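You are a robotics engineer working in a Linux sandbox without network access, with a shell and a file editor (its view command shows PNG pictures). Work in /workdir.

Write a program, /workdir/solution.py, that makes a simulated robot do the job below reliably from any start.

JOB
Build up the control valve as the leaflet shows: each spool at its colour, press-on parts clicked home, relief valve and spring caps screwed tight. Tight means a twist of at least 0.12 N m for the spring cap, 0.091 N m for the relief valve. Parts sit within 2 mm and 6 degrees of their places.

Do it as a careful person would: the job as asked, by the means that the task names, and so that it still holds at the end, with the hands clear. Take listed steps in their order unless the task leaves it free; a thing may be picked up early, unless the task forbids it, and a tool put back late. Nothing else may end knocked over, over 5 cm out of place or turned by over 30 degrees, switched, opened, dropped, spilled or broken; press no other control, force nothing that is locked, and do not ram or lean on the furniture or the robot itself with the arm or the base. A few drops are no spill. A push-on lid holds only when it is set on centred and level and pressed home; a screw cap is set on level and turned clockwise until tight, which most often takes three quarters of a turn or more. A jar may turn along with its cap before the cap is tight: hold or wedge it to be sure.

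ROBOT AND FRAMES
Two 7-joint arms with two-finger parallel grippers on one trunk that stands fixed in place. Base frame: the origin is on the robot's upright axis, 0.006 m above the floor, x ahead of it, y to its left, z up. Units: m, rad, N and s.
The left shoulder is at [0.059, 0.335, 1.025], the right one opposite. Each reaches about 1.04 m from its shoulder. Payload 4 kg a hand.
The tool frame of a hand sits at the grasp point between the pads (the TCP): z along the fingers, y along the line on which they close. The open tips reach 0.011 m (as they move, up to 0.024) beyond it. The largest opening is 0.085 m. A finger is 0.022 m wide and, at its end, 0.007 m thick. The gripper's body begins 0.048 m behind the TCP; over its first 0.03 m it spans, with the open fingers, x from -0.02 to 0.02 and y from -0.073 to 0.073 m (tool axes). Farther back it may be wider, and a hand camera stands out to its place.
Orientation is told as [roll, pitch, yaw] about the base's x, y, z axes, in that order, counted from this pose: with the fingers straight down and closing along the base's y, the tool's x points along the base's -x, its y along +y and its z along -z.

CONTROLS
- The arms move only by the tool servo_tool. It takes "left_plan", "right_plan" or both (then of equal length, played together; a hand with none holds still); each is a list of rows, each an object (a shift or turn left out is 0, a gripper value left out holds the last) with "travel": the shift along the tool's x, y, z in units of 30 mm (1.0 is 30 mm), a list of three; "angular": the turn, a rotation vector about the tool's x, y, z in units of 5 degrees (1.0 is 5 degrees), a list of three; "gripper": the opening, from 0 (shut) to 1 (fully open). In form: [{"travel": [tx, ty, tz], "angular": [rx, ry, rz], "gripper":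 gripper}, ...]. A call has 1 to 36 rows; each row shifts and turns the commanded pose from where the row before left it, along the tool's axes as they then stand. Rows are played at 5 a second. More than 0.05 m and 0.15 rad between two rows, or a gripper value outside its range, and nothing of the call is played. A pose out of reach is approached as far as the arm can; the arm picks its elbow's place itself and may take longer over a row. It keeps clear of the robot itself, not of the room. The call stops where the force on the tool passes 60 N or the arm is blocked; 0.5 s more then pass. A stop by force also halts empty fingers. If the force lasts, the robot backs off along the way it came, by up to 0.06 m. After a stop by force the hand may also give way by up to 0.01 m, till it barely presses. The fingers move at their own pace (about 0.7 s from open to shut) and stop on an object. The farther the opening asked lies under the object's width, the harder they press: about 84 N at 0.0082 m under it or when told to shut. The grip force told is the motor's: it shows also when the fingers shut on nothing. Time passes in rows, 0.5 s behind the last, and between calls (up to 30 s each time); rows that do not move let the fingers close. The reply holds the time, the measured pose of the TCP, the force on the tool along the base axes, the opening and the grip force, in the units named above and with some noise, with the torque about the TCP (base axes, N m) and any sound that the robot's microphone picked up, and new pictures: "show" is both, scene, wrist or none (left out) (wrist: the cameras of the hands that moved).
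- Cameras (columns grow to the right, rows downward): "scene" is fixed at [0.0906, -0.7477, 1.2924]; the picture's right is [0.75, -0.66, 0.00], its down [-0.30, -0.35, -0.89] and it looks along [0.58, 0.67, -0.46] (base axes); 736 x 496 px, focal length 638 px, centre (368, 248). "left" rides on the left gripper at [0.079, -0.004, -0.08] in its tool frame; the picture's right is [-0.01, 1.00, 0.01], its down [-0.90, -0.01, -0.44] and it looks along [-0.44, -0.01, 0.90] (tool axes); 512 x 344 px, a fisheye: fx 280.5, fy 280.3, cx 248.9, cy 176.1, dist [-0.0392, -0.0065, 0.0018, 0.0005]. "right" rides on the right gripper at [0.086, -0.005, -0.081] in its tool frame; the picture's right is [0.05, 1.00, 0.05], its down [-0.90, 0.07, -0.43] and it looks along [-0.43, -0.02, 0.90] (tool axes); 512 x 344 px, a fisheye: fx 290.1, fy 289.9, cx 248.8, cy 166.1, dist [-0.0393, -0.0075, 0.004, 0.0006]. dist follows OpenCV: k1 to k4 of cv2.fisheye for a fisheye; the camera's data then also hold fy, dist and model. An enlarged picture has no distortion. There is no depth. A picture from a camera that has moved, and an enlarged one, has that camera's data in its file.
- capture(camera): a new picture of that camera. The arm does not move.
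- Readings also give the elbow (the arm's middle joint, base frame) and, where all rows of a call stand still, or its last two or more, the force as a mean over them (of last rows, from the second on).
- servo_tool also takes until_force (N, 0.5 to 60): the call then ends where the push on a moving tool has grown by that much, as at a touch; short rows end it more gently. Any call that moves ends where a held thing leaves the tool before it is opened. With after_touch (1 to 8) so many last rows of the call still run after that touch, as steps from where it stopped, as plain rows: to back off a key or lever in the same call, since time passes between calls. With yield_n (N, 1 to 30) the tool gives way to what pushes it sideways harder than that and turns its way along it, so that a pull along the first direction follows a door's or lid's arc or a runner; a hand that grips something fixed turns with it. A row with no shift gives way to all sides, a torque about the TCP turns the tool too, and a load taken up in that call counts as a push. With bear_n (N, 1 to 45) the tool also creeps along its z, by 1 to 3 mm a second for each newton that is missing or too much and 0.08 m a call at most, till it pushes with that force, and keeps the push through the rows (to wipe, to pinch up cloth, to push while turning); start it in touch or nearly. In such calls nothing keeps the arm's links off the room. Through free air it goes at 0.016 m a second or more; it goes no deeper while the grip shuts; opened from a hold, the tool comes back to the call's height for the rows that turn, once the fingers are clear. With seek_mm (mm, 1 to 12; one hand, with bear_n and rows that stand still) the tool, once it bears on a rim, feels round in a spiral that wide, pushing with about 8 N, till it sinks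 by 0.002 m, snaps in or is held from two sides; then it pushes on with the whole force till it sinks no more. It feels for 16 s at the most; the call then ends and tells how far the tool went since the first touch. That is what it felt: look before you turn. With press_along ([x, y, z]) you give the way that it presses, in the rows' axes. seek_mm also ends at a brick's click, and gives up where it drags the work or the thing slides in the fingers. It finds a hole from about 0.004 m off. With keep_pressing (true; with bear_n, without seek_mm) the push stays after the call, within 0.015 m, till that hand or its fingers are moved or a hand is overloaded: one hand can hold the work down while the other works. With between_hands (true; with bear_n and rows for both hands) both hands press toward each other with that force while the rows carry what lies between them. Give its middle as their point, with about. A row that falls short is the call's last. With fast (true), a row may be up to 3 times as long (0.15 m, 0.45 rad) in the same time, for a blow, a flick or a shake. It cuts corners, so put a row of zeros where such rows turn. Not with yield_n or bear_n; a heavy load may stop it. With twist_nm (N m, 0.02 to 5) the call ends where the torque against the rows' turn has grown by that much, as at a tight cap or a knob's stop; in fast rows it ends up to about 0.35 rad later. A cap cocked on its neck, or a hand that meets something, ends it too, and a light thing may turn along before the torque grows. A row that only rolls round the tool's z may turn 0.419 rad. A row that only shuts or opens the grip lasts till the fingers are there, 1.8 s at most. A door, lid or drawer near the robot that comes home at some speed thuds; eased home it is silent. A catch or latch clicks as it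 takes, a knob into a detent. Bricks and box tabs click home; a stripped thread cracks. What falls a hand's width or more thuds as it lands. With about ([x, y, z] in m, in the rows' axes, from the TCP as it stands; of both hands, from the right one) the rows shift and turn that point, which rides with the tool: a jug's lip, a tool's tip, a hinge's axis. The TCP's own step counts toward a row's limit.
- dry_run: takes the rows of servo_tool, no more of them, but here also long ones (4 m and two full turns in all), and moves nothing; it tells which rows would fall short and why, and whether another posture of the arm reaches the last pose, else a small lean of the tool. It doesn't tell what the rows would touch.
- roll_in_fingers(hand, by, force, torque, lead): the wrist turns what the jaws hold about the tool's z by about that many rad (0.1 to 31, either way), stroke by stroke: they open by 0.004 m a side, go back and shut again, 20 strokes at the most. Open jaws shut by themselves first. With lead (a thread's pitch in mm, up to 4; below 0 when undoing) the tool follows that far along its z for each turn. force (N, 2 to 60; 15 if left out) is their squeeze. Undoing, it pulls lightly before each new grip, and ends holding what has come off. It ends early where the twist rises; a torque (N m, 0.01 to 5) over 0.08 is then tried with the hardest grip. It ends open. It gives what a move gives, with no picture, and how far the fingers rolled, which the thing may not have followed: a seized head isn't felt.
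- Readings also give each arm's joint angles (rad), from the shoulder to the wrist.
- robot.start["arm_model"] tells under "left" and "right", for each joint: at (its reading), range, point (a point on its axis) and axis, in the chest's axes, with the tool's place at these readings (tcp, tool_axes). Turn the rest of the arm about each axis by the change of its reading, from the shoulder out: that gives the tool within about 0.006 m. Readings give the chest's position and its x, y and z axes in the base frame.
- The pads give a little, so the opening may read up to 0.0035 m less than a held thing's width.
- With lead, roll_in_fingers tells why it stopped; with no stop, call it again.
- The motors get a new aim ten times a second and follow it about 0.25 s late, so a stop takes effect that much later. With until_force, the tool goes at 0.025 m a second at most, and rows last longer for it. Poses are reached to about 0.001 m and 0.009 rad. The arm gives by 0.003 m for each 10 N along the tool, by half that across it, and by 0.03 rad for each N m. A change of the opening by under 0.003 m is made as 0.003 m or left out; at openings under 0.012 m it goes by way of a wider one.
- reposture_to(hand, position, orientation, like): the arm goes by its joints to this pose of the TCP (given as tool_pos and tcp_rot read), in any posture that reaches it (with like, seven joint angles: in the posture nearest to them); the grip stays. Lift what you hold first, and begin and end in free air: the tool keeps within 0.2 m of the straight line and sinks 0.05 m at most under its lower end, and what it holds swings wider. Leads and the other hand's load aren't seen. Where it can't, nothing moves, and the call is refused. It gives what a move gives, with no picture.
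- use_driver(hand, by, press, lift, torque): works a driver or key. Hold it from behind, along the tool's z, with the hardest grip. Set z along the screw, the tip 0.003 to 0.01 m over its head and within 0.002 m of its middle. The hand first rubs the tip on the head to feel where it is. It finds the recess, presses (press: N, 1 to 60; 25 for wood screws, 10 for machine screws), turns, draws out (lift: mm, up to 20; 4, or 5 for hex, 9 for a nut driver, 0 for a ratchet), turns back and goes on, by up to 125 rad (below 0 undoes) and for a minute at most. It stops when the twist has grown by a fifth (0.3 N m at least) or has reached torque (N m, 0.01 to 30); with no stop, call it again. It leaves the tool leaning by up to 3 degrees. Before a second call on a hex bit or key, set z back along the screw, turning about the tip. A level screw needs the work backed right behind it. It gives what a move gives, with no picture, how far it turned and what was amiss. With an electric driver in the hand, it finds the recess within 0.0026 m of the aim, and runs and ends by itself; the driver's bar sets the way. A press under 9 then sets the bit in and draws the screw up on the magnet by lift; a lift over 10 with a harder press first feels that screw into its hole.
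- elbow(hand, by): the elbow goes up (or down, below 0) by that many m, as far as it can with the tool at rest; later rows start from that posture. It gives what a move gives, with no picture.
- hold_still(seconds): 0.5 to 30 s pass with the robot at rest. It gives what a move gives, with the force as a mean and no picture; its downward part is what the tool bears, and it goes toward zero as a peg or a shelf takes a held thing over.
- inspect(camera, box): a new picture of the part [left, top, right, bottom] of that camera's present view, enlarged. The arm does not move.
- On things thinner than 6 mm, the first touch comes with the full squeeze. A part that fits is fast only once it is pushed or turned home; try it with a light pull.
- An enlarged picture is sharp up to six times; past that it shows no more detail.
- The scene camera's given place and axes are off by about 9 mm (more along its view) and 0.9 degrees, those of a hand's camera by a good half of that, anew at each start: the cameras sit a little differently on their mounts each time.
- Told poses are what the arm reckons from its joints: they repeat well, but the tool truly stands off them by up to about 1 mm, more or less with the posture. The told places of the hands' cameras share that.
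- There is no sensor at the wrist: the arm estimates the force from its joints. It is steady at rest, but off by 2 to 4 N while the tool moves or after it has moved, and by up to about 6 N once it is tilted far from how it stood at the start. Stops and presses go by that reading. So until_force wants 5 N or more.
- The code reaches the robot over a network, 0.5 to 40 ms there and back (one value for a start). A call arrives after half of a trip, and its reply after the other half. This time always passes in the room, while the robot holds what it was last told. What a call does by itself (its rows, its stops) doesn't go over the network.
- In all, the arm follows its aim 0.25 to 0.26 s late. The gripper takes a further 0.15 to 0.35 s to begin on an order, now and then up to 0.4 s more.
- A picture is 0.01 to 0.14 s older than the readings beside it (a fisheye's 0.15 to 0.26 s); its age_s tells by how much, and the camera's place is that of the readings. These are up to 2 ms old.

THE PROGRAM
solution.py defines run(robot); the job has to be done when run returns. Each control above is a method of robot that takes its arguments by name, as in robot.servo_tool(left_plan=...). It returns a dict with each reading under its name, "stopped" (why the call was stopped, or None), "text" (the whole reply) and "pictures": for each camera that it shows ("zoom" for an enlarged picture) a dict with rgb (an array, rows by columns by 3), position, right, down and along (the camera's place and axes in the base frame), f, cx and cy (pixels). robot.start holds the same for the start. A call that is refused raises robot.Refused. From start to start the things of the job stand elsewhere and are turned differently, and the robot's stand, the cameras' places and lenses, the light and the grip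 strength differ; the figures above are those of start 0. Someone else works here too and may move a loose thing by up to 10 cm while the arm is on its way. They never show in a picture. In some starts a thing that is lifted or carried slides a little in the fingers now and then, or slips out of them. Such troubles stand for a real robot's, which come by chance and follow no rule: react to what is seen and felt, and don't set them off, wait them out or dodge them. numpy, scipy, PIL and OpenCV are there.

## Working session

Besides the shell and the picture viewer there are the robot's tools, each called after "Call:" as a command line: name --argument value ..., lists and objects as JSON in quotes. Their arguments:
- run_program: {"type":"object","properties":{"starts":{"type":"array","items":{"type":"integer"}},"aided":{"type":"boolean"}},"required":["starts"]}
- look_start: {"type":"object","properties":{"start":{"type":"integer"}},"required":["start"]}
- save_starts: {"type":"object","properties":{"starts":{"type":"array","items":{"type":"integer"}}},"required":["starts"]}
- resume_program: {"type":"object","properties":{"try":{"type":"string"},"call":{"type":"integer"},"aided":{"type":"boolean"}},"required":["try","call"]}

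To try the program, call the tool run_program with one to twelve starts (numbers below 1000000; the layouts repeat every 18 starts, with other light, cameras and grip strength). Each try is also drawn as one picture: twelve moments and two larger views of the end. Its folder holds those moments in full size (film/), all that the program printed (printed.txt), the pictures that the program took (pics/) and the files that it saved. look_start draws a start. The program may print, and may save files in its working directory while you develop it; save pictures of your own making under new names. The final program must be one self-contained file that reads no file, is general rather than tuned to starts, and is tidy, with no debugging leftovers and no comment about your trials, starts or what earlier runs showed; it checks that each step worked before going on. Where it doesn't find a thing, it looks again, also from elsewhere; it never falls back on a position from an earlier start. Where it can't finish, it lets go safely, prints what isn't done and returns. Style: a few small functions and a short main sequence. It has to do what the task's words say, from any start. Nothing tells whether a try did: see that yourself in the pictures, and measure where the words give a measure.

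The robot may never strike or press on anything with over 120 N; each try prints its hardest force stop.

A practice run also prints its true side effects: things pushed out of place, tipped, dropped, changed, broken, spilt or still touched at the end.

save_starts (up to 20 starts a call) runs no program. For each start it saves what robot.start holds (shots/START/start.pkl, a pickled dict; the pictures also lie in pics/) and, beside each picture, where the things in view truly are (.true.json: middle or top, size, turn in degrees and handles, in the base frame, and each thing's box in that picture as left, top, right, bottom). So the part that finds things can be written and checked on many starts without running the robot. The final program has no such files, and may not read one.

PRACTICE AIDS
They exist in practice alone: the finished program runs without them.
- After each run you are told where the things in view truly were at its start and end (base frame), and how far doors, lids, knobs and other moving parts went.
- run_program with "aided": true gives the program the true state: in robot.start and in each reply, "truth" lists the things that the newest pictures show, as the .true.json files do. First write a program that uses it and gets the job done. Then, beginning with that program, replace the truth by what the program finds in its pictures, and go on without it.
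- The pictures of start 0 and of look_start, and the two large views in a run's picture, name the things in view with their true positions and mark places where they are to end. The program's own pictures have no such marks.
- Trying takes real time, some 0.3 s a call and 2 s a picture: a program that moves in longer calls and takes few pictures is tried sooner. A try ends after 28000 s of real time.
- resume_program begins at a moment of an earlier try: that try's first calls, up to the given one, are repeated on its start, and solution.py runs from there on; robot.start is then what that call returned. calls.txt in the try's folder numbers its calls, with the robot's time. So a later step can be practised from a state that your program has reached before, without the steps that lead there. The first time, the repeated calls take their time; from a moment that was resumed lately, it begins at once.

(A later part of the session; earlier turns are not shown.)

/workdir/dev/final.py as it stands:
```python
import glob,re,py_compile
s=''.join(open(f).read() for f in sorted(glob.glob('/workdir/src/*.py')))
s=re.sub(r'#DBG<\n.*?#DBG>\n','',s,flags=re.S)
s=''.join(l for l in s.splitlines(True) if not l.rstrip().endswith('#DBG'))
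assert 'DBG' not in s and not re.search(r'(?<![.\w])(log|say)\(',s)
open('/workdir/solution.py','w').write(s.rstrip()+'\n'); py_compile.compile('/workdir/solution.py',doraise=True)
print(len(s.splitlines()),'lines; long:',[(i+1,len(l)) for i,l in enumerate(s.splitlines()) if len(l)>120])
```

```bash
cd /workdir && python3 dev/final.py && wc -l solution.py && ls src && cat src/e_parts.py
```

```text
1518 lines; long: []
1518 solution.py
a_head.py
a_zdbg.py
b_view.py
c_hand.py
d_valve.py
e_parts.py
f_bench.py
g_plan.py
h_seat.py
i_look.py
j_work.py
# ---------------------------------------------------------------- the loose parts

@dataclass(frozen=True)
class Kind:
    """A round part. Its profile, from the foot up, and its further edges are (height, radius) pairs."""
    name: str
    tint: str
    profile: tuple
    grip: tuple             # the heights between which the pads take it
    rings: tuple = ()
    knurl: tuple = ()       # heights at which a knurl tells its top
    squeeze: float = 0.0035  # m by which the jaws close under its width
    slope: float = 0.0      # rad by which its axis rises when it lies on its side
    likeness: float = 0.55  # from which it counts as seen

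    @property
    def length(self):
        return self.profile[-1][0]

    @property
    def radius(self):
        return max(radius for _, radius in self.profile)

    def radius_at(self, heights):
        return np.interp(heights, *zip(*self.profile), left=0, right=0)


PLUG = Kind("port plug", "pale", ((0, 7.8), (8.2, 8.2), (8.2, 10.9), (10.4, 10.9), (10.4, 7), (22.2, 7), (23, 6.2)),
            grip=(13.5, 22.2), slope=-0.31)
RELIEF = Kind("relief valve", "grey",
              ((0, 7), (22, 7), (22, 9), (33.6, 9), (33.6, 13.4), (47.6, 13.4), (47.6, 5), (64, 5)),
              grip=(37, 47.6), squeeze=0.0045, slope=0.085)
TAMPER = Kind("tamper cap", "orange", ((0, 8.9), (18.6, 8.9), (20, 7.5)), grip=(6, 18.6), rings=((0, 5.3), (14.8, 8.9)))
SEAL = Kind("seal", "green", ((0, 11.8), (10, 11.8)), grip=(4, 10), rings=((0, 8.3), (10, 8.3)), squeeze=0.0042)
SPOOL = Kind("spool", "grey", ((0, 7.5), (91.8, 7.5), (91.8, 10.3), (97.8, 10.3), (97.8, 5.9), (131, 5.9), (132, 4.9)),
             grip=(104, 131), squeeze=0.008, slope=0.03)
SPRING = Kind("spring", "wiry", ((0, 8.5), (1, 9), (24.8, 9), (25.8, 8.5)), grip=(10, 24.8),
              rings=((0, 6.9), (25.8, 6.9)), likeness=0.5)
RETAINER = Kind("retainer", "amber", ((0, 9.9), (11.3, 9.9), (12.1, 9.2)), grip=(3, 11.3), rings=((0, 6.2),))
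CAP = Kind("spring cap", "grey", ((0, 18.4), (60, 18.4), (61.4, 17)), grip=(30, 60), rings=((0, 15.6), (57.3, 18.4)),
           knurl=(45, 48, 51, 54), squeeze=0.008)
KINDS = PLUG, RELIEF, TAMPER, SEAL, SPOOL, SPRING, RETAINER, CAP  #DBG


@dataclass(eq=False)
class Part:
    """`axis` points from the part's foot to its top; `mm` is the length of one mm of its kind."""
    kind: Kind
    middle: np.ndarray
    axis: np.ndarray
    mm: float
    colour: str = ""
    likeness: float = 1.0

    def along(self, height):
        return self.middle + self.axis * (height - self.kind.length / 2) * self.mm

    def frame(self, toward):
        front = unit(toward - (toward @ self.axis) * self.axis)
        return np.array([front, np.cross(self.axis, front), self.axis])

    def ring(self, height, radius):
        return self.along(height) + radius * self.mm * CIRCLE @ self.frame(np.eye(3)[np.argmin(abs(self.axis))])

    def solids(self):
        return [np.vstack(pair) for pair in itertools.pairwise(self.ring(*step) for step in self.kind.profile)]

    def resting(self, spot, axis):
        """The same part as it would stand or lie on that spot."""
        kind = self.kind
        if abs(axis[2]) < 0.5:
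            axis = np.cos(kind.slope) * unit(axis * [1, 1, 0]) + np.sin(kind.slope) * UP
        rise = max(radius * np.hypot(*axis[:2]) + (kind.length / 2 - z) * axis[2] for z, radius in kind.profile)
        return replace(self, middle=spot + rise * self.mm * UP, axis=axis)

    def outline(self, eye):
        """Points on the edges that show from `eye`, and the edges' directions there."""
        frame = self.frame(eye - self.middle)
        eye = frame @ (eye - self.along(0)) / self.mm
        kind = self.kind
        points = [CIRCLE * radius + z * UP for z, radius in kind.profile + kind.rings]
        runs = [np.cross(UP, CIRCLE)] * len(points)
        heights = np.arange(0.7, kind.length - 1, 1.5)
        radii = kind.radius_at(heights)
        forward = np.minimum(radii / eye[0], 1)
        points += [np.c_[radii * forward, side * radii * np.sqrt(1 - forward ** 2), heights] for side in (-1, 1)]
        runs += [np.tile(UP, (len(line), 1)) for line in points[len(runs):]]
        points, runs = np.vstack(points), np.vstack(runs)
        rays = points + (eye - points) / np.linalg.norm(eye) * np.geomspace(0.6, 60, 14)[:, None, None]
        hidden = np.any(np.hypot(rays[..., 0], rays[..., 1]) < kind.radius_at(rays[..., 2]) - 0.1, 0)
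        return self.along(0) + self.mm * points[~hidden] @ frame, runs[~hidden] @ frame


def fit_edges(views, part, ground, shifts=np.eye(3)[:2], span=0.004):
    """Shifts the part, and turns it if it lies, till its edges are those of the pictures; also tells how well."""
    spin = UP * (abs(part.axis[2]) < 0.5)
    steps = np.array(list(itertools.product((0, -1, 1, -2, 2), repeat=len(shifts) + int(spin[2]))))
    lever = max(part.kind.length / 2, part.kind.radius) * part.mm
    for step in span / 2 ** np.arange(1, np.log2(span / 0.0001)):
        moves = step * steps[:, :len(shifts)] @ np.array(shifts)
        turns = Rotation.from_rotvec(step / lever * steps[:, -1:] * spin).as_matrix()
        strengths = []
        for view in views:
            points, runs = part.outline(view.place)
            shown = view.shows(points) & ~ground.hides(points, view.place)
            points = (points[shown] - part.middle) @ turns.transpose(0, 2, 1) + part.middle + moves[:, None]
            strengths.append(view.edges(points, runs[shown] @ turns.transpose(0, 2, 1), 0.5 * step))
        strengths = np.hstack(strengths)
        best = np.argmax(strengths.sum(1))
        part = replace(part, middle=part.middle + moves[best], axis=turns[best] @ part.axis)
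    return part, strengths[best].sum() / (len(strengths[best]) + 10)


def fit_tint(views, part, span):
    """Shifts the part to where its tint fills its outline and ends there; also tells how well."""
    half = int((span + np.hypot(part.kind.length / 2, part.kind.radius) * part.mm * 1.3) / CELL) + 3
    line = np.arange(-half, half + 1) * CELL
    grid = level_grid(line, line, 0) + part.middle
    corners, scores = np.vstack(part.solids()), 0
    for view in views:
        rays = corners - view.place
        shadow = view.place + rays * (part.middle[2] - view.place[2]) / rays[:, 2:]
        inside = np.float32(filled(grid.shape[:2], [(shadow - grid[0, 0])[:, 1::-1] / CELL]))
        core, rim = cv2.erode(inside, None), cv2.dilate(inside, None) - inside
        tint = np.where(view.shows(grid), view.within(view.tints[part.kind.tint], grid), 0.3)
        scores = scores + cv2.filter2D(tint, -1, core / core.sum() - rim / rim.sum()) / len(views)
    scores[np.linalg.norm(grid - part.middle, axis=-1) > span] = -1
    best = np.unravel_index(np.argmax(cv2.blur(scores, (3, 3))), scores.shape)
    return replace(part, middle=grid[best]), scores[best]


def marking(views, part):
    """From -1 to 1: whether the part's knurl shows where it should."""
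    found = []
    for view, height in itertools.product(views, part.kind.knurl):
        points = part.ring(height, part.kind.radius)
        facing = (points - part.along(height)) / (part.kind.radius * part.mm)
        shown = view.shows(points) & (facing @ unit(view.place - part.along(height)) > 0.3)
        found += list(view.detail(points)[shown])
    return np.tanh(np.log(np.mean(found) / 0.009 + 0.01)) if len(found) > 10 else 0.0


def paint_at(views, points):
    """The spool colour that these points have, if any."""
    seen = np.vstack([view.colours(points)[view.shows(points)] for view in views] + [np.zeros(3)])
    count, name = max((mask.sum(), name) for name, mask in paints(seen).items())
    return name if count > 0.2 * len(seen) else ""


def identify(views, spot, mm, ground, kinds):
    """The part that rests at this spot, on whichever face, or None."""
    near = level_grid(np.arange(-5, 6) * CELL, np.arange(-5, 6) * CELL, 0.008) + spot
    views = [view for view in views if view.shows(spot) and not ground.hides(near[5], view.place)[5]]
    found = []
    for kind in kinds:
        if not any(view.within(view.tints[kind.tint], near).mean() > 0.2 for view in views):
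            continue
        part, span = Part(kind, spot, UP, mm), max(0.008, 0.3 * kind.length * mm)
        lying = [fit_tint(views, part.resting(spot, axis), span) for axis in CIRCLE[:20:1 if kind.length > 30 else 2]]
        for part, fill in (fit_tint(views, part.resting(spot, UP), span), max(lying, key=lambda fit: fit[1])):
            for way in ((1,) if kind in (SEAL, SPRING) else (1, -1)) * int(fill > 0.25):
                fitted, edges = fit_edges(views, part.resting(np.r_[part.middle[:2], spot[2]], way * part.axis), ground)
                found.append((edges + 0.3 * fill + 0.06 * marking(views, fitted) + 0.02 * fitted.axis[2], fitted))
    log('identify', spot[:2], len(views), *[f"| {f[1].kind.name} {f[1].axis[2]:.0f} {f[0]:.2f}" for f in sorted(found, key=lambda f: -f[0])[:3]])  #DBG
    score, part = max(found, key=lambda fit: fit[0], default=(0, None))
    if not part or score < part.kind.likeness:
        return None
    return replace(part, likeness=score, colour=paint_at(views, part.ring(95, 9)) if part.kind is SPOOL else "")
```

```bash
cd /workdir && cat src/g_plan.py && cat tmp/t73.py
```

```text
# ---------------------------------------------------------------- choosing grasps and ways

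RELAY = 3.0     # the cost of setting a part down and taking it anew


@dataclass(frozen=True, eq=False)
class Hold:
    """How a part sits in the fingers: its middle and axis in the tool's axes."""
    middle: np.ndarray
    axis: np.ndarray
    lean: float
    width: float
    cost: float

    def place(self, part, square, skewed):
        """Where the TCP goes if the hand is turned about its fingertips from the axes `square` to `skewed`."""
        return part.middle - square @ self.middle + 0.02 * (square - skewed)[:, 2]


@dataclass
class Grasp:
    """A way for a hand to take or leave a part; it stays `fall` too high for its fingers to clear the bench."""
    part: Part
    hand: Hand
    hold: Hold
    yaw: float
    tilt: float
    skew: float
    opening: float
    fall: float
    cost: float

    def pose(self, lift=0.0):
        angles = tilted(self.yaw + self.skew, self.tilt)
        place = self.hold.place(self.part, attitude(tilted(self.yaw, self.tilt)), attitude(angles))
        return self.hand.pose(place + (self.fall + lift) * UP, angles)


def holds_across(kind, mm, axis, lean):
    """Holds across the part's nearer end: with the pads centred, and shifted so that their corners clear the bench."""
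    (low, high), length, radius = np.array(kind.grip) * mm, kind.length * mm, kind.radius * mm
    way, (sine, _, cosine) = 1 if axis[2] < 0.01 else -1, abs(axis)

    def width_from(height):
        return 2 * mm * kind.radius_at((length / 2 + way * (np.arange(height, high, 0.0005) - length / 2)) / mm).max()

    width = width_from((low + high) / 2)
    outward = np.array([np.copysign(cosine, way * axis[0]), 0, sine])
    centred = min(0.008, (high - low) / 2) * sine + PAD * cosine
    if sine < 0.2:
        shifted = centred + np.array([-0.007, -0.005, 0.005, 0.007])
    else:
        shifted = np.clip([radius - 0.0025, radius - 0.0055], 0.004, centred)
    for beyond in {centred, *shifted}:
        spare = 2 * PAD * cosine - beyond
        corner = min(low, high - 0.005 - (spare * sine / cosine if spare > 0 else -spare * cosine / sine))
        if width_from(corner + max(spare - 0.7 * radius, 0) * sine / cosine - 0.0015) < width + 0.002:
            middle = outward * (PAD * cosine - beyond) + way * axis * (length / 2 - corner - PAD * sine)
            yield Hold(middle + tip_length(width) * UP, axis, lean, width, 200 * abs(centred - beyond))


@functools.cache
def holds(kind, mm):
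    """Holds at every lean: across the part, and for turning it, end to end or on a plug's flange."""
    length, radius, found = kind.length * mm, kind.radius * mm, []
    for lean in np.radians(np.arange(-175, 181, 5)):
        axis = np.array([np.sin(lean), 0, -np.cos(lean)])
        found += holds_across(kind, mm, axis, lean)
        if kind is PLUG:
            middle = (tip_length(2 * radius) - 0.003) * UP + 2.2 * mm * axis
            found += [Hold(middle + [x, 0, 0], axis, lean, 2 * radius, 2 + 100 * abs(x))
                      for x in np.arange(-3, 4) * 0.002]
        elif kind not in (SPOOL, RELIEF):
            middle = (tip_length(length) - radius / 3) * UP
            found += [Hold(middle + [x, 0, 0], np.array([0, side, 0]), lean, length, 2 + 100 * abs(x))
                      for side in (-1, 1) for x in (-0.007, 0, 0.007)]
    return found


def margins(ground):
    return [ground.widened(margin) for margin in (0.002, 0.006, 0.014)]


def better(grasp, known):
    rival = known.get((grasp.hand, grasp.hold))
    return grasp.cost < (rival.cost if rival else np.inf)


def grasps(hands, part, grounds, floor, rise, easy_tilt=0.6, skew=0.0):
    """For each hand and hold, the best grasp at which the hand has room and can rise straight up."""
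    best = {}
    count = 24 if abs(part.axis[2]) > 0.9 else 4
    for yaw in np.arctan2(part.axis[1], part.axis[0]) + np.arange(count) * TURN / count:
        ahead, aside = heading(yaw) @ part.axis, heading(yaw + np.pi / 2) @ part.axis
        pitch = np.arctan2(ahead, part.axis[2] + abs(aside))
        for hold in holds(part.kind, part.mm):
            tilt = wrap(hold.lean + pitch)
            if abs(aside - hold.axis[1]) > 0.02 or not -0.9 < tilt < 1.15:
                continue
            axes = attitude(tilted(yaw + skew, tilt))
            place = hold.place(part, attitude(tilted(yaw, tilt)) if skew else axes, axes)
            fall = max(0, floor + 0.0015 - place[2] - np.min(hand_points(hold.width) @ axes[2]))
            for slack, cost in ((0.016, 0), (0.008, 0.7)):
                opening = min(hold.width + slack + 0.016 * abs(skew), OPEN)
                points = place + fall * UP + hand_points(opening) @ axes.T
                tight, snug, roomy = (ground.clearance(points) - 0.001 for ground in grounds)
                if tight < 0 or fall > 0.007:
                    continue
                cost += hold.cost + (tilt / easy_tilt) ** 2 + 2.5 * (snug < 0) + 0.6 * (roomy < 0) + 400 * fall
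                for hand in hands:
                    effort = (hand.strain(place + rise * UP, axes) + hand.strain(place, axes)) / 2
                    effort += 0.05 * abs(yaw % TURN - hand.aim[1][0]) + 2 * hand.setbacks
                    grasp = Grasp(part, hand, hold, yaw, tilt, skew, opening, fall, cost + effort)
                    lifted = (points + grasp.pose(lift)[0] - place for lift in (0.06, 0.09, 0.12))
                    if better(grasp, best) and (roomy > 0 or min(map(grounds[0].clearance, lifted)) > 0):
                        best[hand, hold] = grasp
                if roomy >= 0:
                    break
    return best


def cheapest(sources, goals, fall=0.0):
    """The cost and the two grasps of the best move from one of these sources to one of these goals."""
    pairs = [(take.cost + goal[key].cost, take, goal[key]) for source, goal in itertools.product(sources, goals)
             for key, take in source.items() if key in goal and take.fall <= fall]
    return min(pairs, key=lambda pair: pair[0], default=(np.inf, None, None))


def takes(bench, hands, part, skew=0.0):
    """The grasps that take the part where it is; at a skew, the closing fingers turn it square."""
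    return grasps(hands, part, margins(bench.ground([part])), bench.table, bench.rise(part), skew=skew)


def rests(bench, hands, part):
    """The grasps at free spots of the bench, for each way in which the part could rest there."""
    grounds = margins(bench.ground([part]))
    axes = [UP] * (part.kind not in (SPOOL, RELIEF)) + list(CIRCLE[::5]) * int(part.axis[2] < 0.9)
    return [grasps(hands, part.resting(spot, axis), grounds, bench.table, 0.03)
            for spot in bench.free_spots([part]) for axis in axes]


def next_move(bench, hands, parts, seat):
    """How to take which of these parts and where to leave it: in its seat, or at a rest on the way there."""
    grounds = margins(bench.ground(seat.stack(bench)))
    leaves = grasps(hands, seat.part(bench.body, seat.rest), grounds, 0, seat.rise(bench), easy_tilt=0.35)
    sources = [takes(bench, hands, part) for part in parts]
    move = cheapest(sources, [leaves])
    if move[0] > RELAY + 0.5:
        for relay in rests(bench, hands, min(parts, key=lambda part: part.axis[2])) * 3:
            to_go = RELAY + cheapest([relay], [leaves])[0]
            for key, grasp in relay.items():
                grasp = replace(grasp, cost=grasp.cost + to_go)
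                if better(grasp, leaves):
                    leaves[key] = grasp
        move = cheapest(sources, [leaves])
    if move[0] == np.inf:
        raise Trouble("no hand can take it there")
    log('MOVE', parts[0].kind.name, move[1].hand.side, f'cost {move[0]:.1f} lean {np.degrees(move[1].hold.lean):.0f} hc {move[1].hold.cost:.1f}', *[f'| {g.part.middle.round(3)} ax {g.part.axis.round(1)} yaw {g.yaw % TURN:.2f} tilt {np.degrees(g.tilt):.0f} c {g.cost:.1f} fall {g.fall*1000:.0f} open {(g.opening-g.hold.width)*1000:.0f}' for g in move[1:]])  #DBG
    return move[1:]


def vantage(bench, grasp):
    """A pose above the grasp, raised or turned as far as it takes for the camera to see the part."""
    hand, part, ground = grasp.hand, grasp.part, bench.ground([grasp.part])
    tight, choices = bench.ground().widened(0.002), [(2.0, grasp.pose(0.07))]
    ring, tilt = part.ring(part.kind.grip[0], part.kind.radius), np.clip(grasp.tilt, -0.36, 0.36)
    for lift, turn in itertools.product((0.07, 0.13, 0.2), (0, -0.8, 0.8, -1.6, 1.6, -2.4, 2.4)):
        place, angles = hand.pose(grasp.pose()[0] + lift * UP, tilted(grasp.yaw + turn, tilt))
        axes = attitude(angles)
        if hand.strain(place, axes) < np.inf and tight.clearance(place + hand_points(grasp.opening) @ axes.T) > 0.005:
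            hidden = ground.hides(ring, place + axes @ hand.camera_place).mean()
            aside = abs((part.middle - place) @ axes[:, 1])
            choices.append((hidden + min(20 * aside, 0.6) + lift + 0.1 * abs(turn), (place, angles)))
    return min(choices, key=lambda choice: choice[0])[1]


def free_yaws(hand, place, width, ground):
    """The longest run of yaws through which the upright hand can turn at this place."""
    yaws, points = hand.easy_yaw(place) + np.linspace(-2.4, 2.4, 49), hand_points(width)
    runs, _ = ndimage.label([hand.strain(place, axes) < np.inf and ground.clearance(place + points @ axes.T) > 0
                             for axes in map(attitude, map(tilted, yaws))])
    return yaws[runs == np.argmax(np.bincount(runs, minlength=2)[1:]) + 1]


def clear_way(hand, goal, points, ground):
    """The lowest way on which these points of the tool keep well clear: up and across, then down to the goal."""
    def raised(pose, level):
        return np.maximum(pose[0], [-1, -1, level]), pose[1]

    roomy, gap = ground.widened(0.014), 0.022 if hand.load else 0.012
    for level in np.arange(min(hand.aim[0][2], goal[0][2]), 1.25, 0.01):
        start, end = raised(hand.aim, level), raised(goal, level)
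        up = hand.line(hand.aim, start, 0.025)
        if all(roomy.clearance(place + points @ attitude(angles).T) > gap
               for place, angles in up[-1:] + hand.line(start, end, 0.01, 0.07)):
            return up + up[-1:] + hand.line(start, end), hand.line(end, goal, 0.025)
    raise Trouble("there is no clear way")


exec(open('/workdir/dev/lib.py').read())
for f,n in noted('look'):
    T=[t for t in load(f)['truth'] or [] if kind_of(t['name']) is K(n[1]) and np.linalg.norm(np.array(t['centre'])-n[2])<0.012]
    if T and n[1] in ('retainer','tamper cap','seal','port plug') and T[0]['tilt']>30 and not (n[1]=='seal' and T[0]['tilt']>150):
        if n[1]!='retainer' and T[0]['tilt']<150: continue
        v=lv(f); print(f[14:],T[0]['tilt'],end=' ')
        identify([v],np.r_[n[2][:2],n[5]],n[4],Ground(0),[K(n[1])])
```

```bash
cd /workdir && cat src/j_work.py
```

```text
# ---------------------------------------------------------------- the work

THREAD, THREAD_DOUBT = 19.5, 4.5    # rad from where a thread starts to its stop
TWIST_DOUBT = 0.25                  # N m by which a reading of the twist may be off


class Fitter:
    """Works through the leaflet with one hand at a time."""

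    def __init__(self, hands):
        body, colours = measure_valve(hands)
        self.hands, self.bench = hands, Bench(body)
        self.seats, self.done = leaflet(colours), []
        self.hand = None        # the hand that is over the bench
        self.origin = None      # the grasp at which its load was taken
        self.seated = False     # whether the next seat's part already rests in it
        self.surveys = 0
        self.colours = colours  #DBG

    def park(self):
        if self.hand:
            self.travel(self.hand, self.hand.pose(*self.hand.parking))
            self.hand = None

    def travel(self, hand, goal, width=None):
        """Goes there over everything in the way, once the other hand has made room."""
        if hand is not self.hand:
            self.park()
            self.hand = hand
        points = [hand_points(round(opening, 3)) for opening in (hand.width, hand.width if width is None else width)]
        points += hand.load.solids() if hand.load else []
        across, down = clear_way(hand, goal, np.vstack(points), self.bench.ground())
        hand.follow(across, width, settle=False)
        hand.raise_elbow()
        hand.follow(down)

    def survey(self):
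        """Maps the bench, each time from somewhere else."""
        shift, views = 0.04 * heading(2.4 * self.surveys) * bool(self.surveys), []
        for hand in self.hands:
            for x, y in ((0.52, 0.12), (0.8, 0.12), (0.8, 0.38), (0.52, 0.38)):
                DBG['note'] = ('survey', self.surveys)  #DBG
                views.append(overlook(hand, x + shift[0], y * hand.sign + shift[1]))
            hand.unfold()
        self.surveys += 1
        self.bench.chart(views, self.seats[self.seated:])
        dump_bench(self)  #DBG

    def look_at(self, grasp):
        """Measures the part anew from close by."""
        bench, hand, part = self.bench, grasp.hand, grasp.part
        self.travel(hand, vantage(bench, grasp), grasp.opening)
        DBG['note'] = ('look', part.kind.name, part.middle, part.axis, bench.mm, bench.table)  #DBG
        views = [hand.picture(part.along(part.kind.grip[0]), 0.04 + part.kind.length * part.mm / 2)]
        if bench.rise(part) > 0.04:
            seen = racked(views, np.r_[part.middle[:2], bench.table], bench.mm, bench.fixed)
        else:
            spot = np.r_[part.middle[:2], np.vstack(part.solids())[:, 2].min()]
            seen = identify(views, spot, bench.mm, bench.fixed, [part.kind])
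            fitted, edges = fit_edges(views, part, bench.fixed)
            if not seen and edges + 0.3 * fit_tint(views, fitted, 0.004)[1] > 0.35:
                seen = fitted
        if not seen or (seen.kind, seen.colour) != (part.kind, part.colour):
            raise Trouble("it is no longer where it was")
        log('seen', (seen.middle - part.middle) * 1000, seen.axis, truth_near(seen.middle))  #DBG
        part.middle, part.axis = seen.middle, seen.axis

    def pick(self, grasp):
        hand, part, above, (place, angles) = grasp.hand, grasp.part, grasp.pose(0.035), grasp.pose()
        if np.linalg.norm((hand.place - place)[:2]) < 0.006 and np.linalg.norm(hand.angles - above[1]) < 0.1:
            hand.follow(between(hand.aim, above, 0.025), grasp.opening)
        else:
            self.travel(hand, above, grasp.opening)
        if hand.lower(place) and hand.lower(place) and hand.place[2] > place[2] + 0.003:
            raise Trouble("the fingers came down on something")
        middle = (place - grasp.fall * UP + attitude(angles) @ grasp.hold.middle - hand.place) @ hand.axes * [1, 0, 1]
        hand.grip(grasp.hold.width - part.kind.squeeze)
        say(hand, f'gripped {grasp.hold.width:.4f} off {(middle - grasp.hold.middle) * 1000}')  #DBG
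        if not (hand.pinching if grasp.skew else hand.grips(grasp.hold.width)):
            hand.grip(grasp.opening)
            raise Trouble("the fingers did not close on it")
        hand.load, self.origin = replace(part, middle=middle, axis=grasp.hold.axis), grasp
        self.bench.loose.remove(part)
        check_load(hand, 'gripped')  #DBG

    def set_down(self, grasp, part, rise, leeway=0.0035):
        """Lowers the load into the place of `part`, feeling for the way in; tells whether it got there."""
        hand = grasp.hand
        grasp = replace(grasp, part=part, hold=replace(grasp.hold, middle=hand.load.middle))
        self.travel(hand, grasp.pose(rise))
        check_load(hand, 'carried')  #DBG
        hand.go(hand.aim[0] + (part.along(0) - hand.held().along(0)) * [1, 1, 0])
        log('foot off', (part.along(0) - hand.held().along(0)) * 1000)  #DBG
        z = grasp.pose()[0][2]
        hand.lower(np.r_[hand.aim[0][:2], z - 0.009])
        for force in (8, 15):
            if hand.place[2] > z + leeway:
                hand.seek(force)
                hand.lower(np.r_[hand.aim[0][:2], z - 0.009])
        log(f'set down {(hand.place[2] - z) * 1000:.1f}', hand.stopped)  #DBG
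        return -0.006 < hand.place[2] - z < leeway

    def release(self, grasp):
        grasp.hand.load = None
        grasp.hand.grip(grasp.opening)

    def relay(self, grasp):
        """Leaves the load at a rest on the bench, or back where it was taken."""
        if not self.set_down(grasp, grasp.part, self.bench.rise(grasp.part)) and grasp is not self.origin:
            raise Trouble("something is in the way on the bench")
        self.release(grasp)
        self.bench.loose.append(grasp.part)

    def move_aside(self, parts):
        """Moves the handiest of these parts to a roomy spot; tells whether a hand could."""
        goals = rests(self.bench, self.hands, parts[0])
        for fall, skew in itertools.product((0, 0.004), (0, -0.25, 0.25, -0.5, 0.5, -0.75, 0.75)):
            _, take, leave = cheapest([takes(self.bench, self.hands, part, skew) for part in parts], goals, fall)
            if take:
                log('NOTE move aside', parts[0].kind.name, skew, f'fall {take.fall * 1000:.1f} tilt {take.tilt:.2f} w {take.hold.width:.4f}')  #DBG
                self.look_at(take)
                self.pick(take)
                self.relay(leave)
                return True
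        return False

    def set_free(self, parts):
        """Moves one of these parts to a roomy spot, or else the nearest of the neighbours that hem them in."""
        def gap(other):
            return min(np.linalg.norm(other.middle - part.middle) for part in parts)

        if parts and not self.move_aside(parts):
            for other in sorted(self.bench.loose, key=gap):
                if 0 < gap(other) < 0.09 and self.bench.rise(other) < 0.04 and self.move_aside([other]):
                    break

    def make_room(self):
        """Moves the parts that the spools would wall in to where there is room."""
        bench = self.bench
        to_come = [solid for seat in self.seats for solid in seat.part(bench.body, seat.home).solids()]
        later = margins(Ground(bench.scenery.heights, to_come))
        for part in [part for part in bench.loose if part.kind in (SPRING, RETAINER, CAP)]:
            if not grasps(self.hands, part, later, bench.table, 0.02):
                self.move_aside([part])

    def bring(self, seat):
        """Moves a part for this seat into it, or a stage nearer."""
        bench = self.bench
        parts = list(filter(seat.suits, bench.loose))
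        if not parts:
            raise Trouble("it does not show on the bench")
        take, _ = next_move(bench, self.hands, parts, seat)
        self.look_at(take)
        take, leave = next_move(bench, self.hands, [take.part], seat)
        self.pick(take)
        if leave.part.middle[2] < bench.table + 0.05:
            return self.relay(leave)
        if not self.set_down(leave, seat.part(self.hand.body, seat.rest), seat.rise(bench), seat.leeway):
            raise Trouble("it does not go in")
        if seat.twist and self.clicks() < 0:
            raise Trouble("it has knocked a part under it loose")
        self.release(leave)
        self.note_fitted(seat)

    def stand_over(self, seat, height, width, lift):
        """Brings an upright hand's fingertips `lift` above that height; returns its place there and the free yaws."""
        ground = self.bench.scenery.widened(0.008)
        for hand in sorted(self.hands, key=lambda hand: hand is not self.hand):
            place = hand.body.at(seat.where + height * UP) + tip_length(width) * UP
            yaws = free_yaws(hand, place + 0.02 * UP, width, ground)
            if len(yaws) > 16:
                yaw = yaws[-1] if width else np.clip(hand.aim[1][0], yaws[0], yaws[-1])
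                self.travel(hand, (place + lift * UP, tilted(yaw)), width)
                return place, yaws
        raise Trouble("no hand can stand upright over it")

    def clicks(self):
        return sum(hand.clicks for hand in self.hands)

    def feel(self, seat, clicks=0):
        """Touches the top and presses till so many clicks are heard; tells how far it then stands proud.

        A part that still has far to go is only pressed lightly, since the hand would strike hard if it gave way.
        """
        place, _ = self.stand_over(seat, seat.top, 0, 0.015)
        hand, above = self.hand, self.hand.aim
        hand.lower(place - 0.006 * UP)
        for force, way_to_go in ((15, 0.008), (25, 0.003), (35, 0.0024), (41, 0.0022)):
            if self.clicks() < clicks and -0.003 < hand.place[2] - place[2] < way_to_go:
                hand.press(force)
        proud = hand.place[2] - place[2]
        if hand.force[2] > 10:
            hand.press(5)
        hand.go(*above, settle=False)
        log(f'felt {proud * 1000:.1f} clicked', self.clicks() == clicks)  #DBG
        return proud

    def pinch(self, seat):
        """Centres the part on its seat by closing the fingers on it crosswise; tells whether it is there."""
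        kind = seat.kind
        width = 2 * kind.radius_at(kind.grip[0]) * self.bench.mm
        place, yaws = self.stand_over(seat, seat.rest + kind.grip[0], width + 0.014, 0.03)
        hand = self.hand
        hand.lower(place)
        for yaw in yaws[-1] - np.array([0, TURN / 4]):
            hand.turn(between(hand.aim, (hand.aim[0], tilted(yaw)), turn=0.4))
            hand.grip(width - kind.squeeze)
            say(hand, 'pinch')  #DBG
            found = hand.grips(width)
            hand.grip(width + 0.014)
        return found

    def bears(self, twist, shut):
        """Whether the part, gripped anew and turned by small steps, bears this twist."""
        hand = self.hand
        place, (yaw, _, _) = hand.aim
        hand.grip(shut)
        for step in np.cumsum(np.linspace(0.02, 0.06, 8)):
            hand.turn([(place, tilted(yaw - step))])
            log(f'wring {step:.2f} went {yaw - hand.angles[0]:.3f} twist {hand.twist - DBG["idle"]:.2f} idle {DBG["idle"]:.2f}')  #DBG
            if hand.twist > twist:
                return True
        return False

    def screw(self, seat):
        """Turns the part clockwise till it is tight. Strokes are whole sixths of a turn, to suit a hexagon."""
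        width = 2 * seat.kind.radius * self.bench.mm
        wide, shut, sink = width + 0.007, width - seat.kind.squeeze, (seat.rest - seat.home) * self.bench.mm * UP
        start, yaws = self.stand_over(seat, seat.rest + seat.kind.grip[1] - 7, width + 0.012, 0.014)
        hand, first, idle = self.hand, yaws[-1], []
        span = (first - yaws[0] - 0.3) // (TURN / 6) * TURN / 6

        def pose(angle):
            return start - sink * min((seat.turned + angle) / THREAD, 1), tilted(first - angle)

        if hand.lower(pose(0)[0]):
            raise Trouble("the fingers came down on it")
        for _ in range(int(THREAD / span) + 12):
            idle.append(hand.twist)
            hand.grip(shut)
            if not hand.grips(width):
                hand.grip(wide)
                raise Trouble("the fingers did not close on it")
            stroke, pace = (span, 0.4) if seat.turned + span < THREAD - THREAD_DOUBT else (min(span, TURN / 3), 0.06)
            hand.turn(between(pose(0), pose(stroke), turn=pace), twist_nm=0.4)
            stopped = hand.stopped
            seat.turned += first - hand.angles[0]
            hand.grip(wide)
            idle.append(hand.twist)
            if stopped or seat.turned > THREAD + THREAD_DOUBT:
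                DBG['idle'] = np.mean(idle)  #DBG
                tight = self.bears(np.mean(idle) + seat.twist + TWIST_DOUBT, shut)
                hand.grip(wide)
                if tight:
                    log(f'TIGHT after {seat.turned:.1f}')  #DBG
                    return
            hand.turn(between((pose(0)[0], tilted(hand.aim[1][0])), pose(0), turn=0.4))
        raise Trouble("its thread does not take")

    def fasten(self, seat):
        """Screws or presses the part home, and does so again if it stands proud or has not clicked."""
        for leeway in (0.001, 0.0015, 0.002):
            if seat.twist:
                self.screw(seat)
            proud = self.feel(seat, seat.clicks) if seat.clicks or seat.twist or self.clicks() < 0 else 0
            if abs(proud) < leeway and self.clicks() >= seat.clicks:
                return
            if proud < -0.003:
                self.note_fitted(None)
                raise Trouble("it is not in its seat")
            if seat.clicks and proud > 0.002:
                self.pinch(seat)
        raise Trouble("it is not home")

    def note_fitted(self, resting):
        """Notes the parts that are done, and the seat, if any, in which a part rests unfastened."""
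        body, self.seated = self.bench.body, bool(resting)
        self.bench.fitted = [seat.part(body, seat.home) for seat in self.done]
        self.bench.fitted += [resting.part(body, resting.rest)] if resting else []

    def occupied(self, seat):
        """Feels whether a part rests in the seat: by its width where the spool stands out of it, else by its top."""
        if seat.kind is SPRING:
            return self.pinch(seat)
        return -0.0008 < self.feel(seat) < (seat.rest - seat.home) * self.bench.mm + 0.004

    def take_stock(self, seat):
        """Maps the bench, presses home what came loose, and feels whether a missing part has got into its seat."""
        self.withdraw()
        self.survey()
        under = [other for other in self.done if (other.where == seat.where).all()]
        if not self.seated and under and self.clicks() < 0:
            self.feel(under[-1])
        if not self.seated and sum(map(seat.suits, self.bench.loose)) < sum(map(seat.suits, self.seats)):
            if self.occupied(seat):
                self.note_fitted(seat)
            log('NOTE stock: seated', self.seated)  #DBG

    def fit_next(self):
        """Fits the leaflet's next part; after any mishap the bench is mapped anew and it is tried again."""
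        seat = self.seats[0]
        log('=====', seat)  #DBG
        for hand in self.hands:
            hand.clicks = hand.setbacks = 0
        for attempt in range(8):
            try:
                if attempt or not self.surveys:
                    self.take_stock(seat)
                if seat.kind is SPOOL:
                    self.make_room()
                if attempt in (2, 4, 6) and not self.seated:
                    self.set_free(list(filter(seat.suits, self.bench.loose)))
                for _ in range(5):
                    if not self.seated:
                        self.bring(seat)
                if self.seated:
                    self.fasten(seat)
                    self.done.append(self.seats.pop(0))
                    return self.note_fitted(None)
            except Trouble as trouble:
                log('TROUBLE', seat, trouble)  #DBG
                print(f"{seat}: {trouble}")
        raise Trouble(f"the {seat} could not be fitted")

    def withdraw(self):
        """Puts back what is still in the fingers and takes the hand away."""
        if self.hand and self.hand.load:
            self.relay(self.origin)
        self.park()

    def finish(self):
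        """Gets the hands clear; what cannot be put back is set down below the hand."""
        for last in (False, False, True):
            with contextlib.suppress(Trouble):
                if last and self.hand.load:
                    self.hand.lower(np.r_[self.hand.place[:2], self.bench.table])
                    self.release(self.origin)
                return self.withdraw()


def run(robot):
    robot = Spy(robot)  #DBG
    hands = [Hand(robot, side) for side in ("right", "left")]
    fitter = None
    try:
        for hand in hands:
            hand.unfold()
        fitter = Fitter(hands)
        while fitter.seats:
            fitter.fit_next()
        print("The valve is built up.")
    except Trouble as trouble:
        print(f"Stopped: {trouble}. Not done: {', '.join(map(str, fitter.seats)) if fitter else 'all of it'}.")
    if fitter:
        fitter.finish()
        verify(fitter)  #DBG
```

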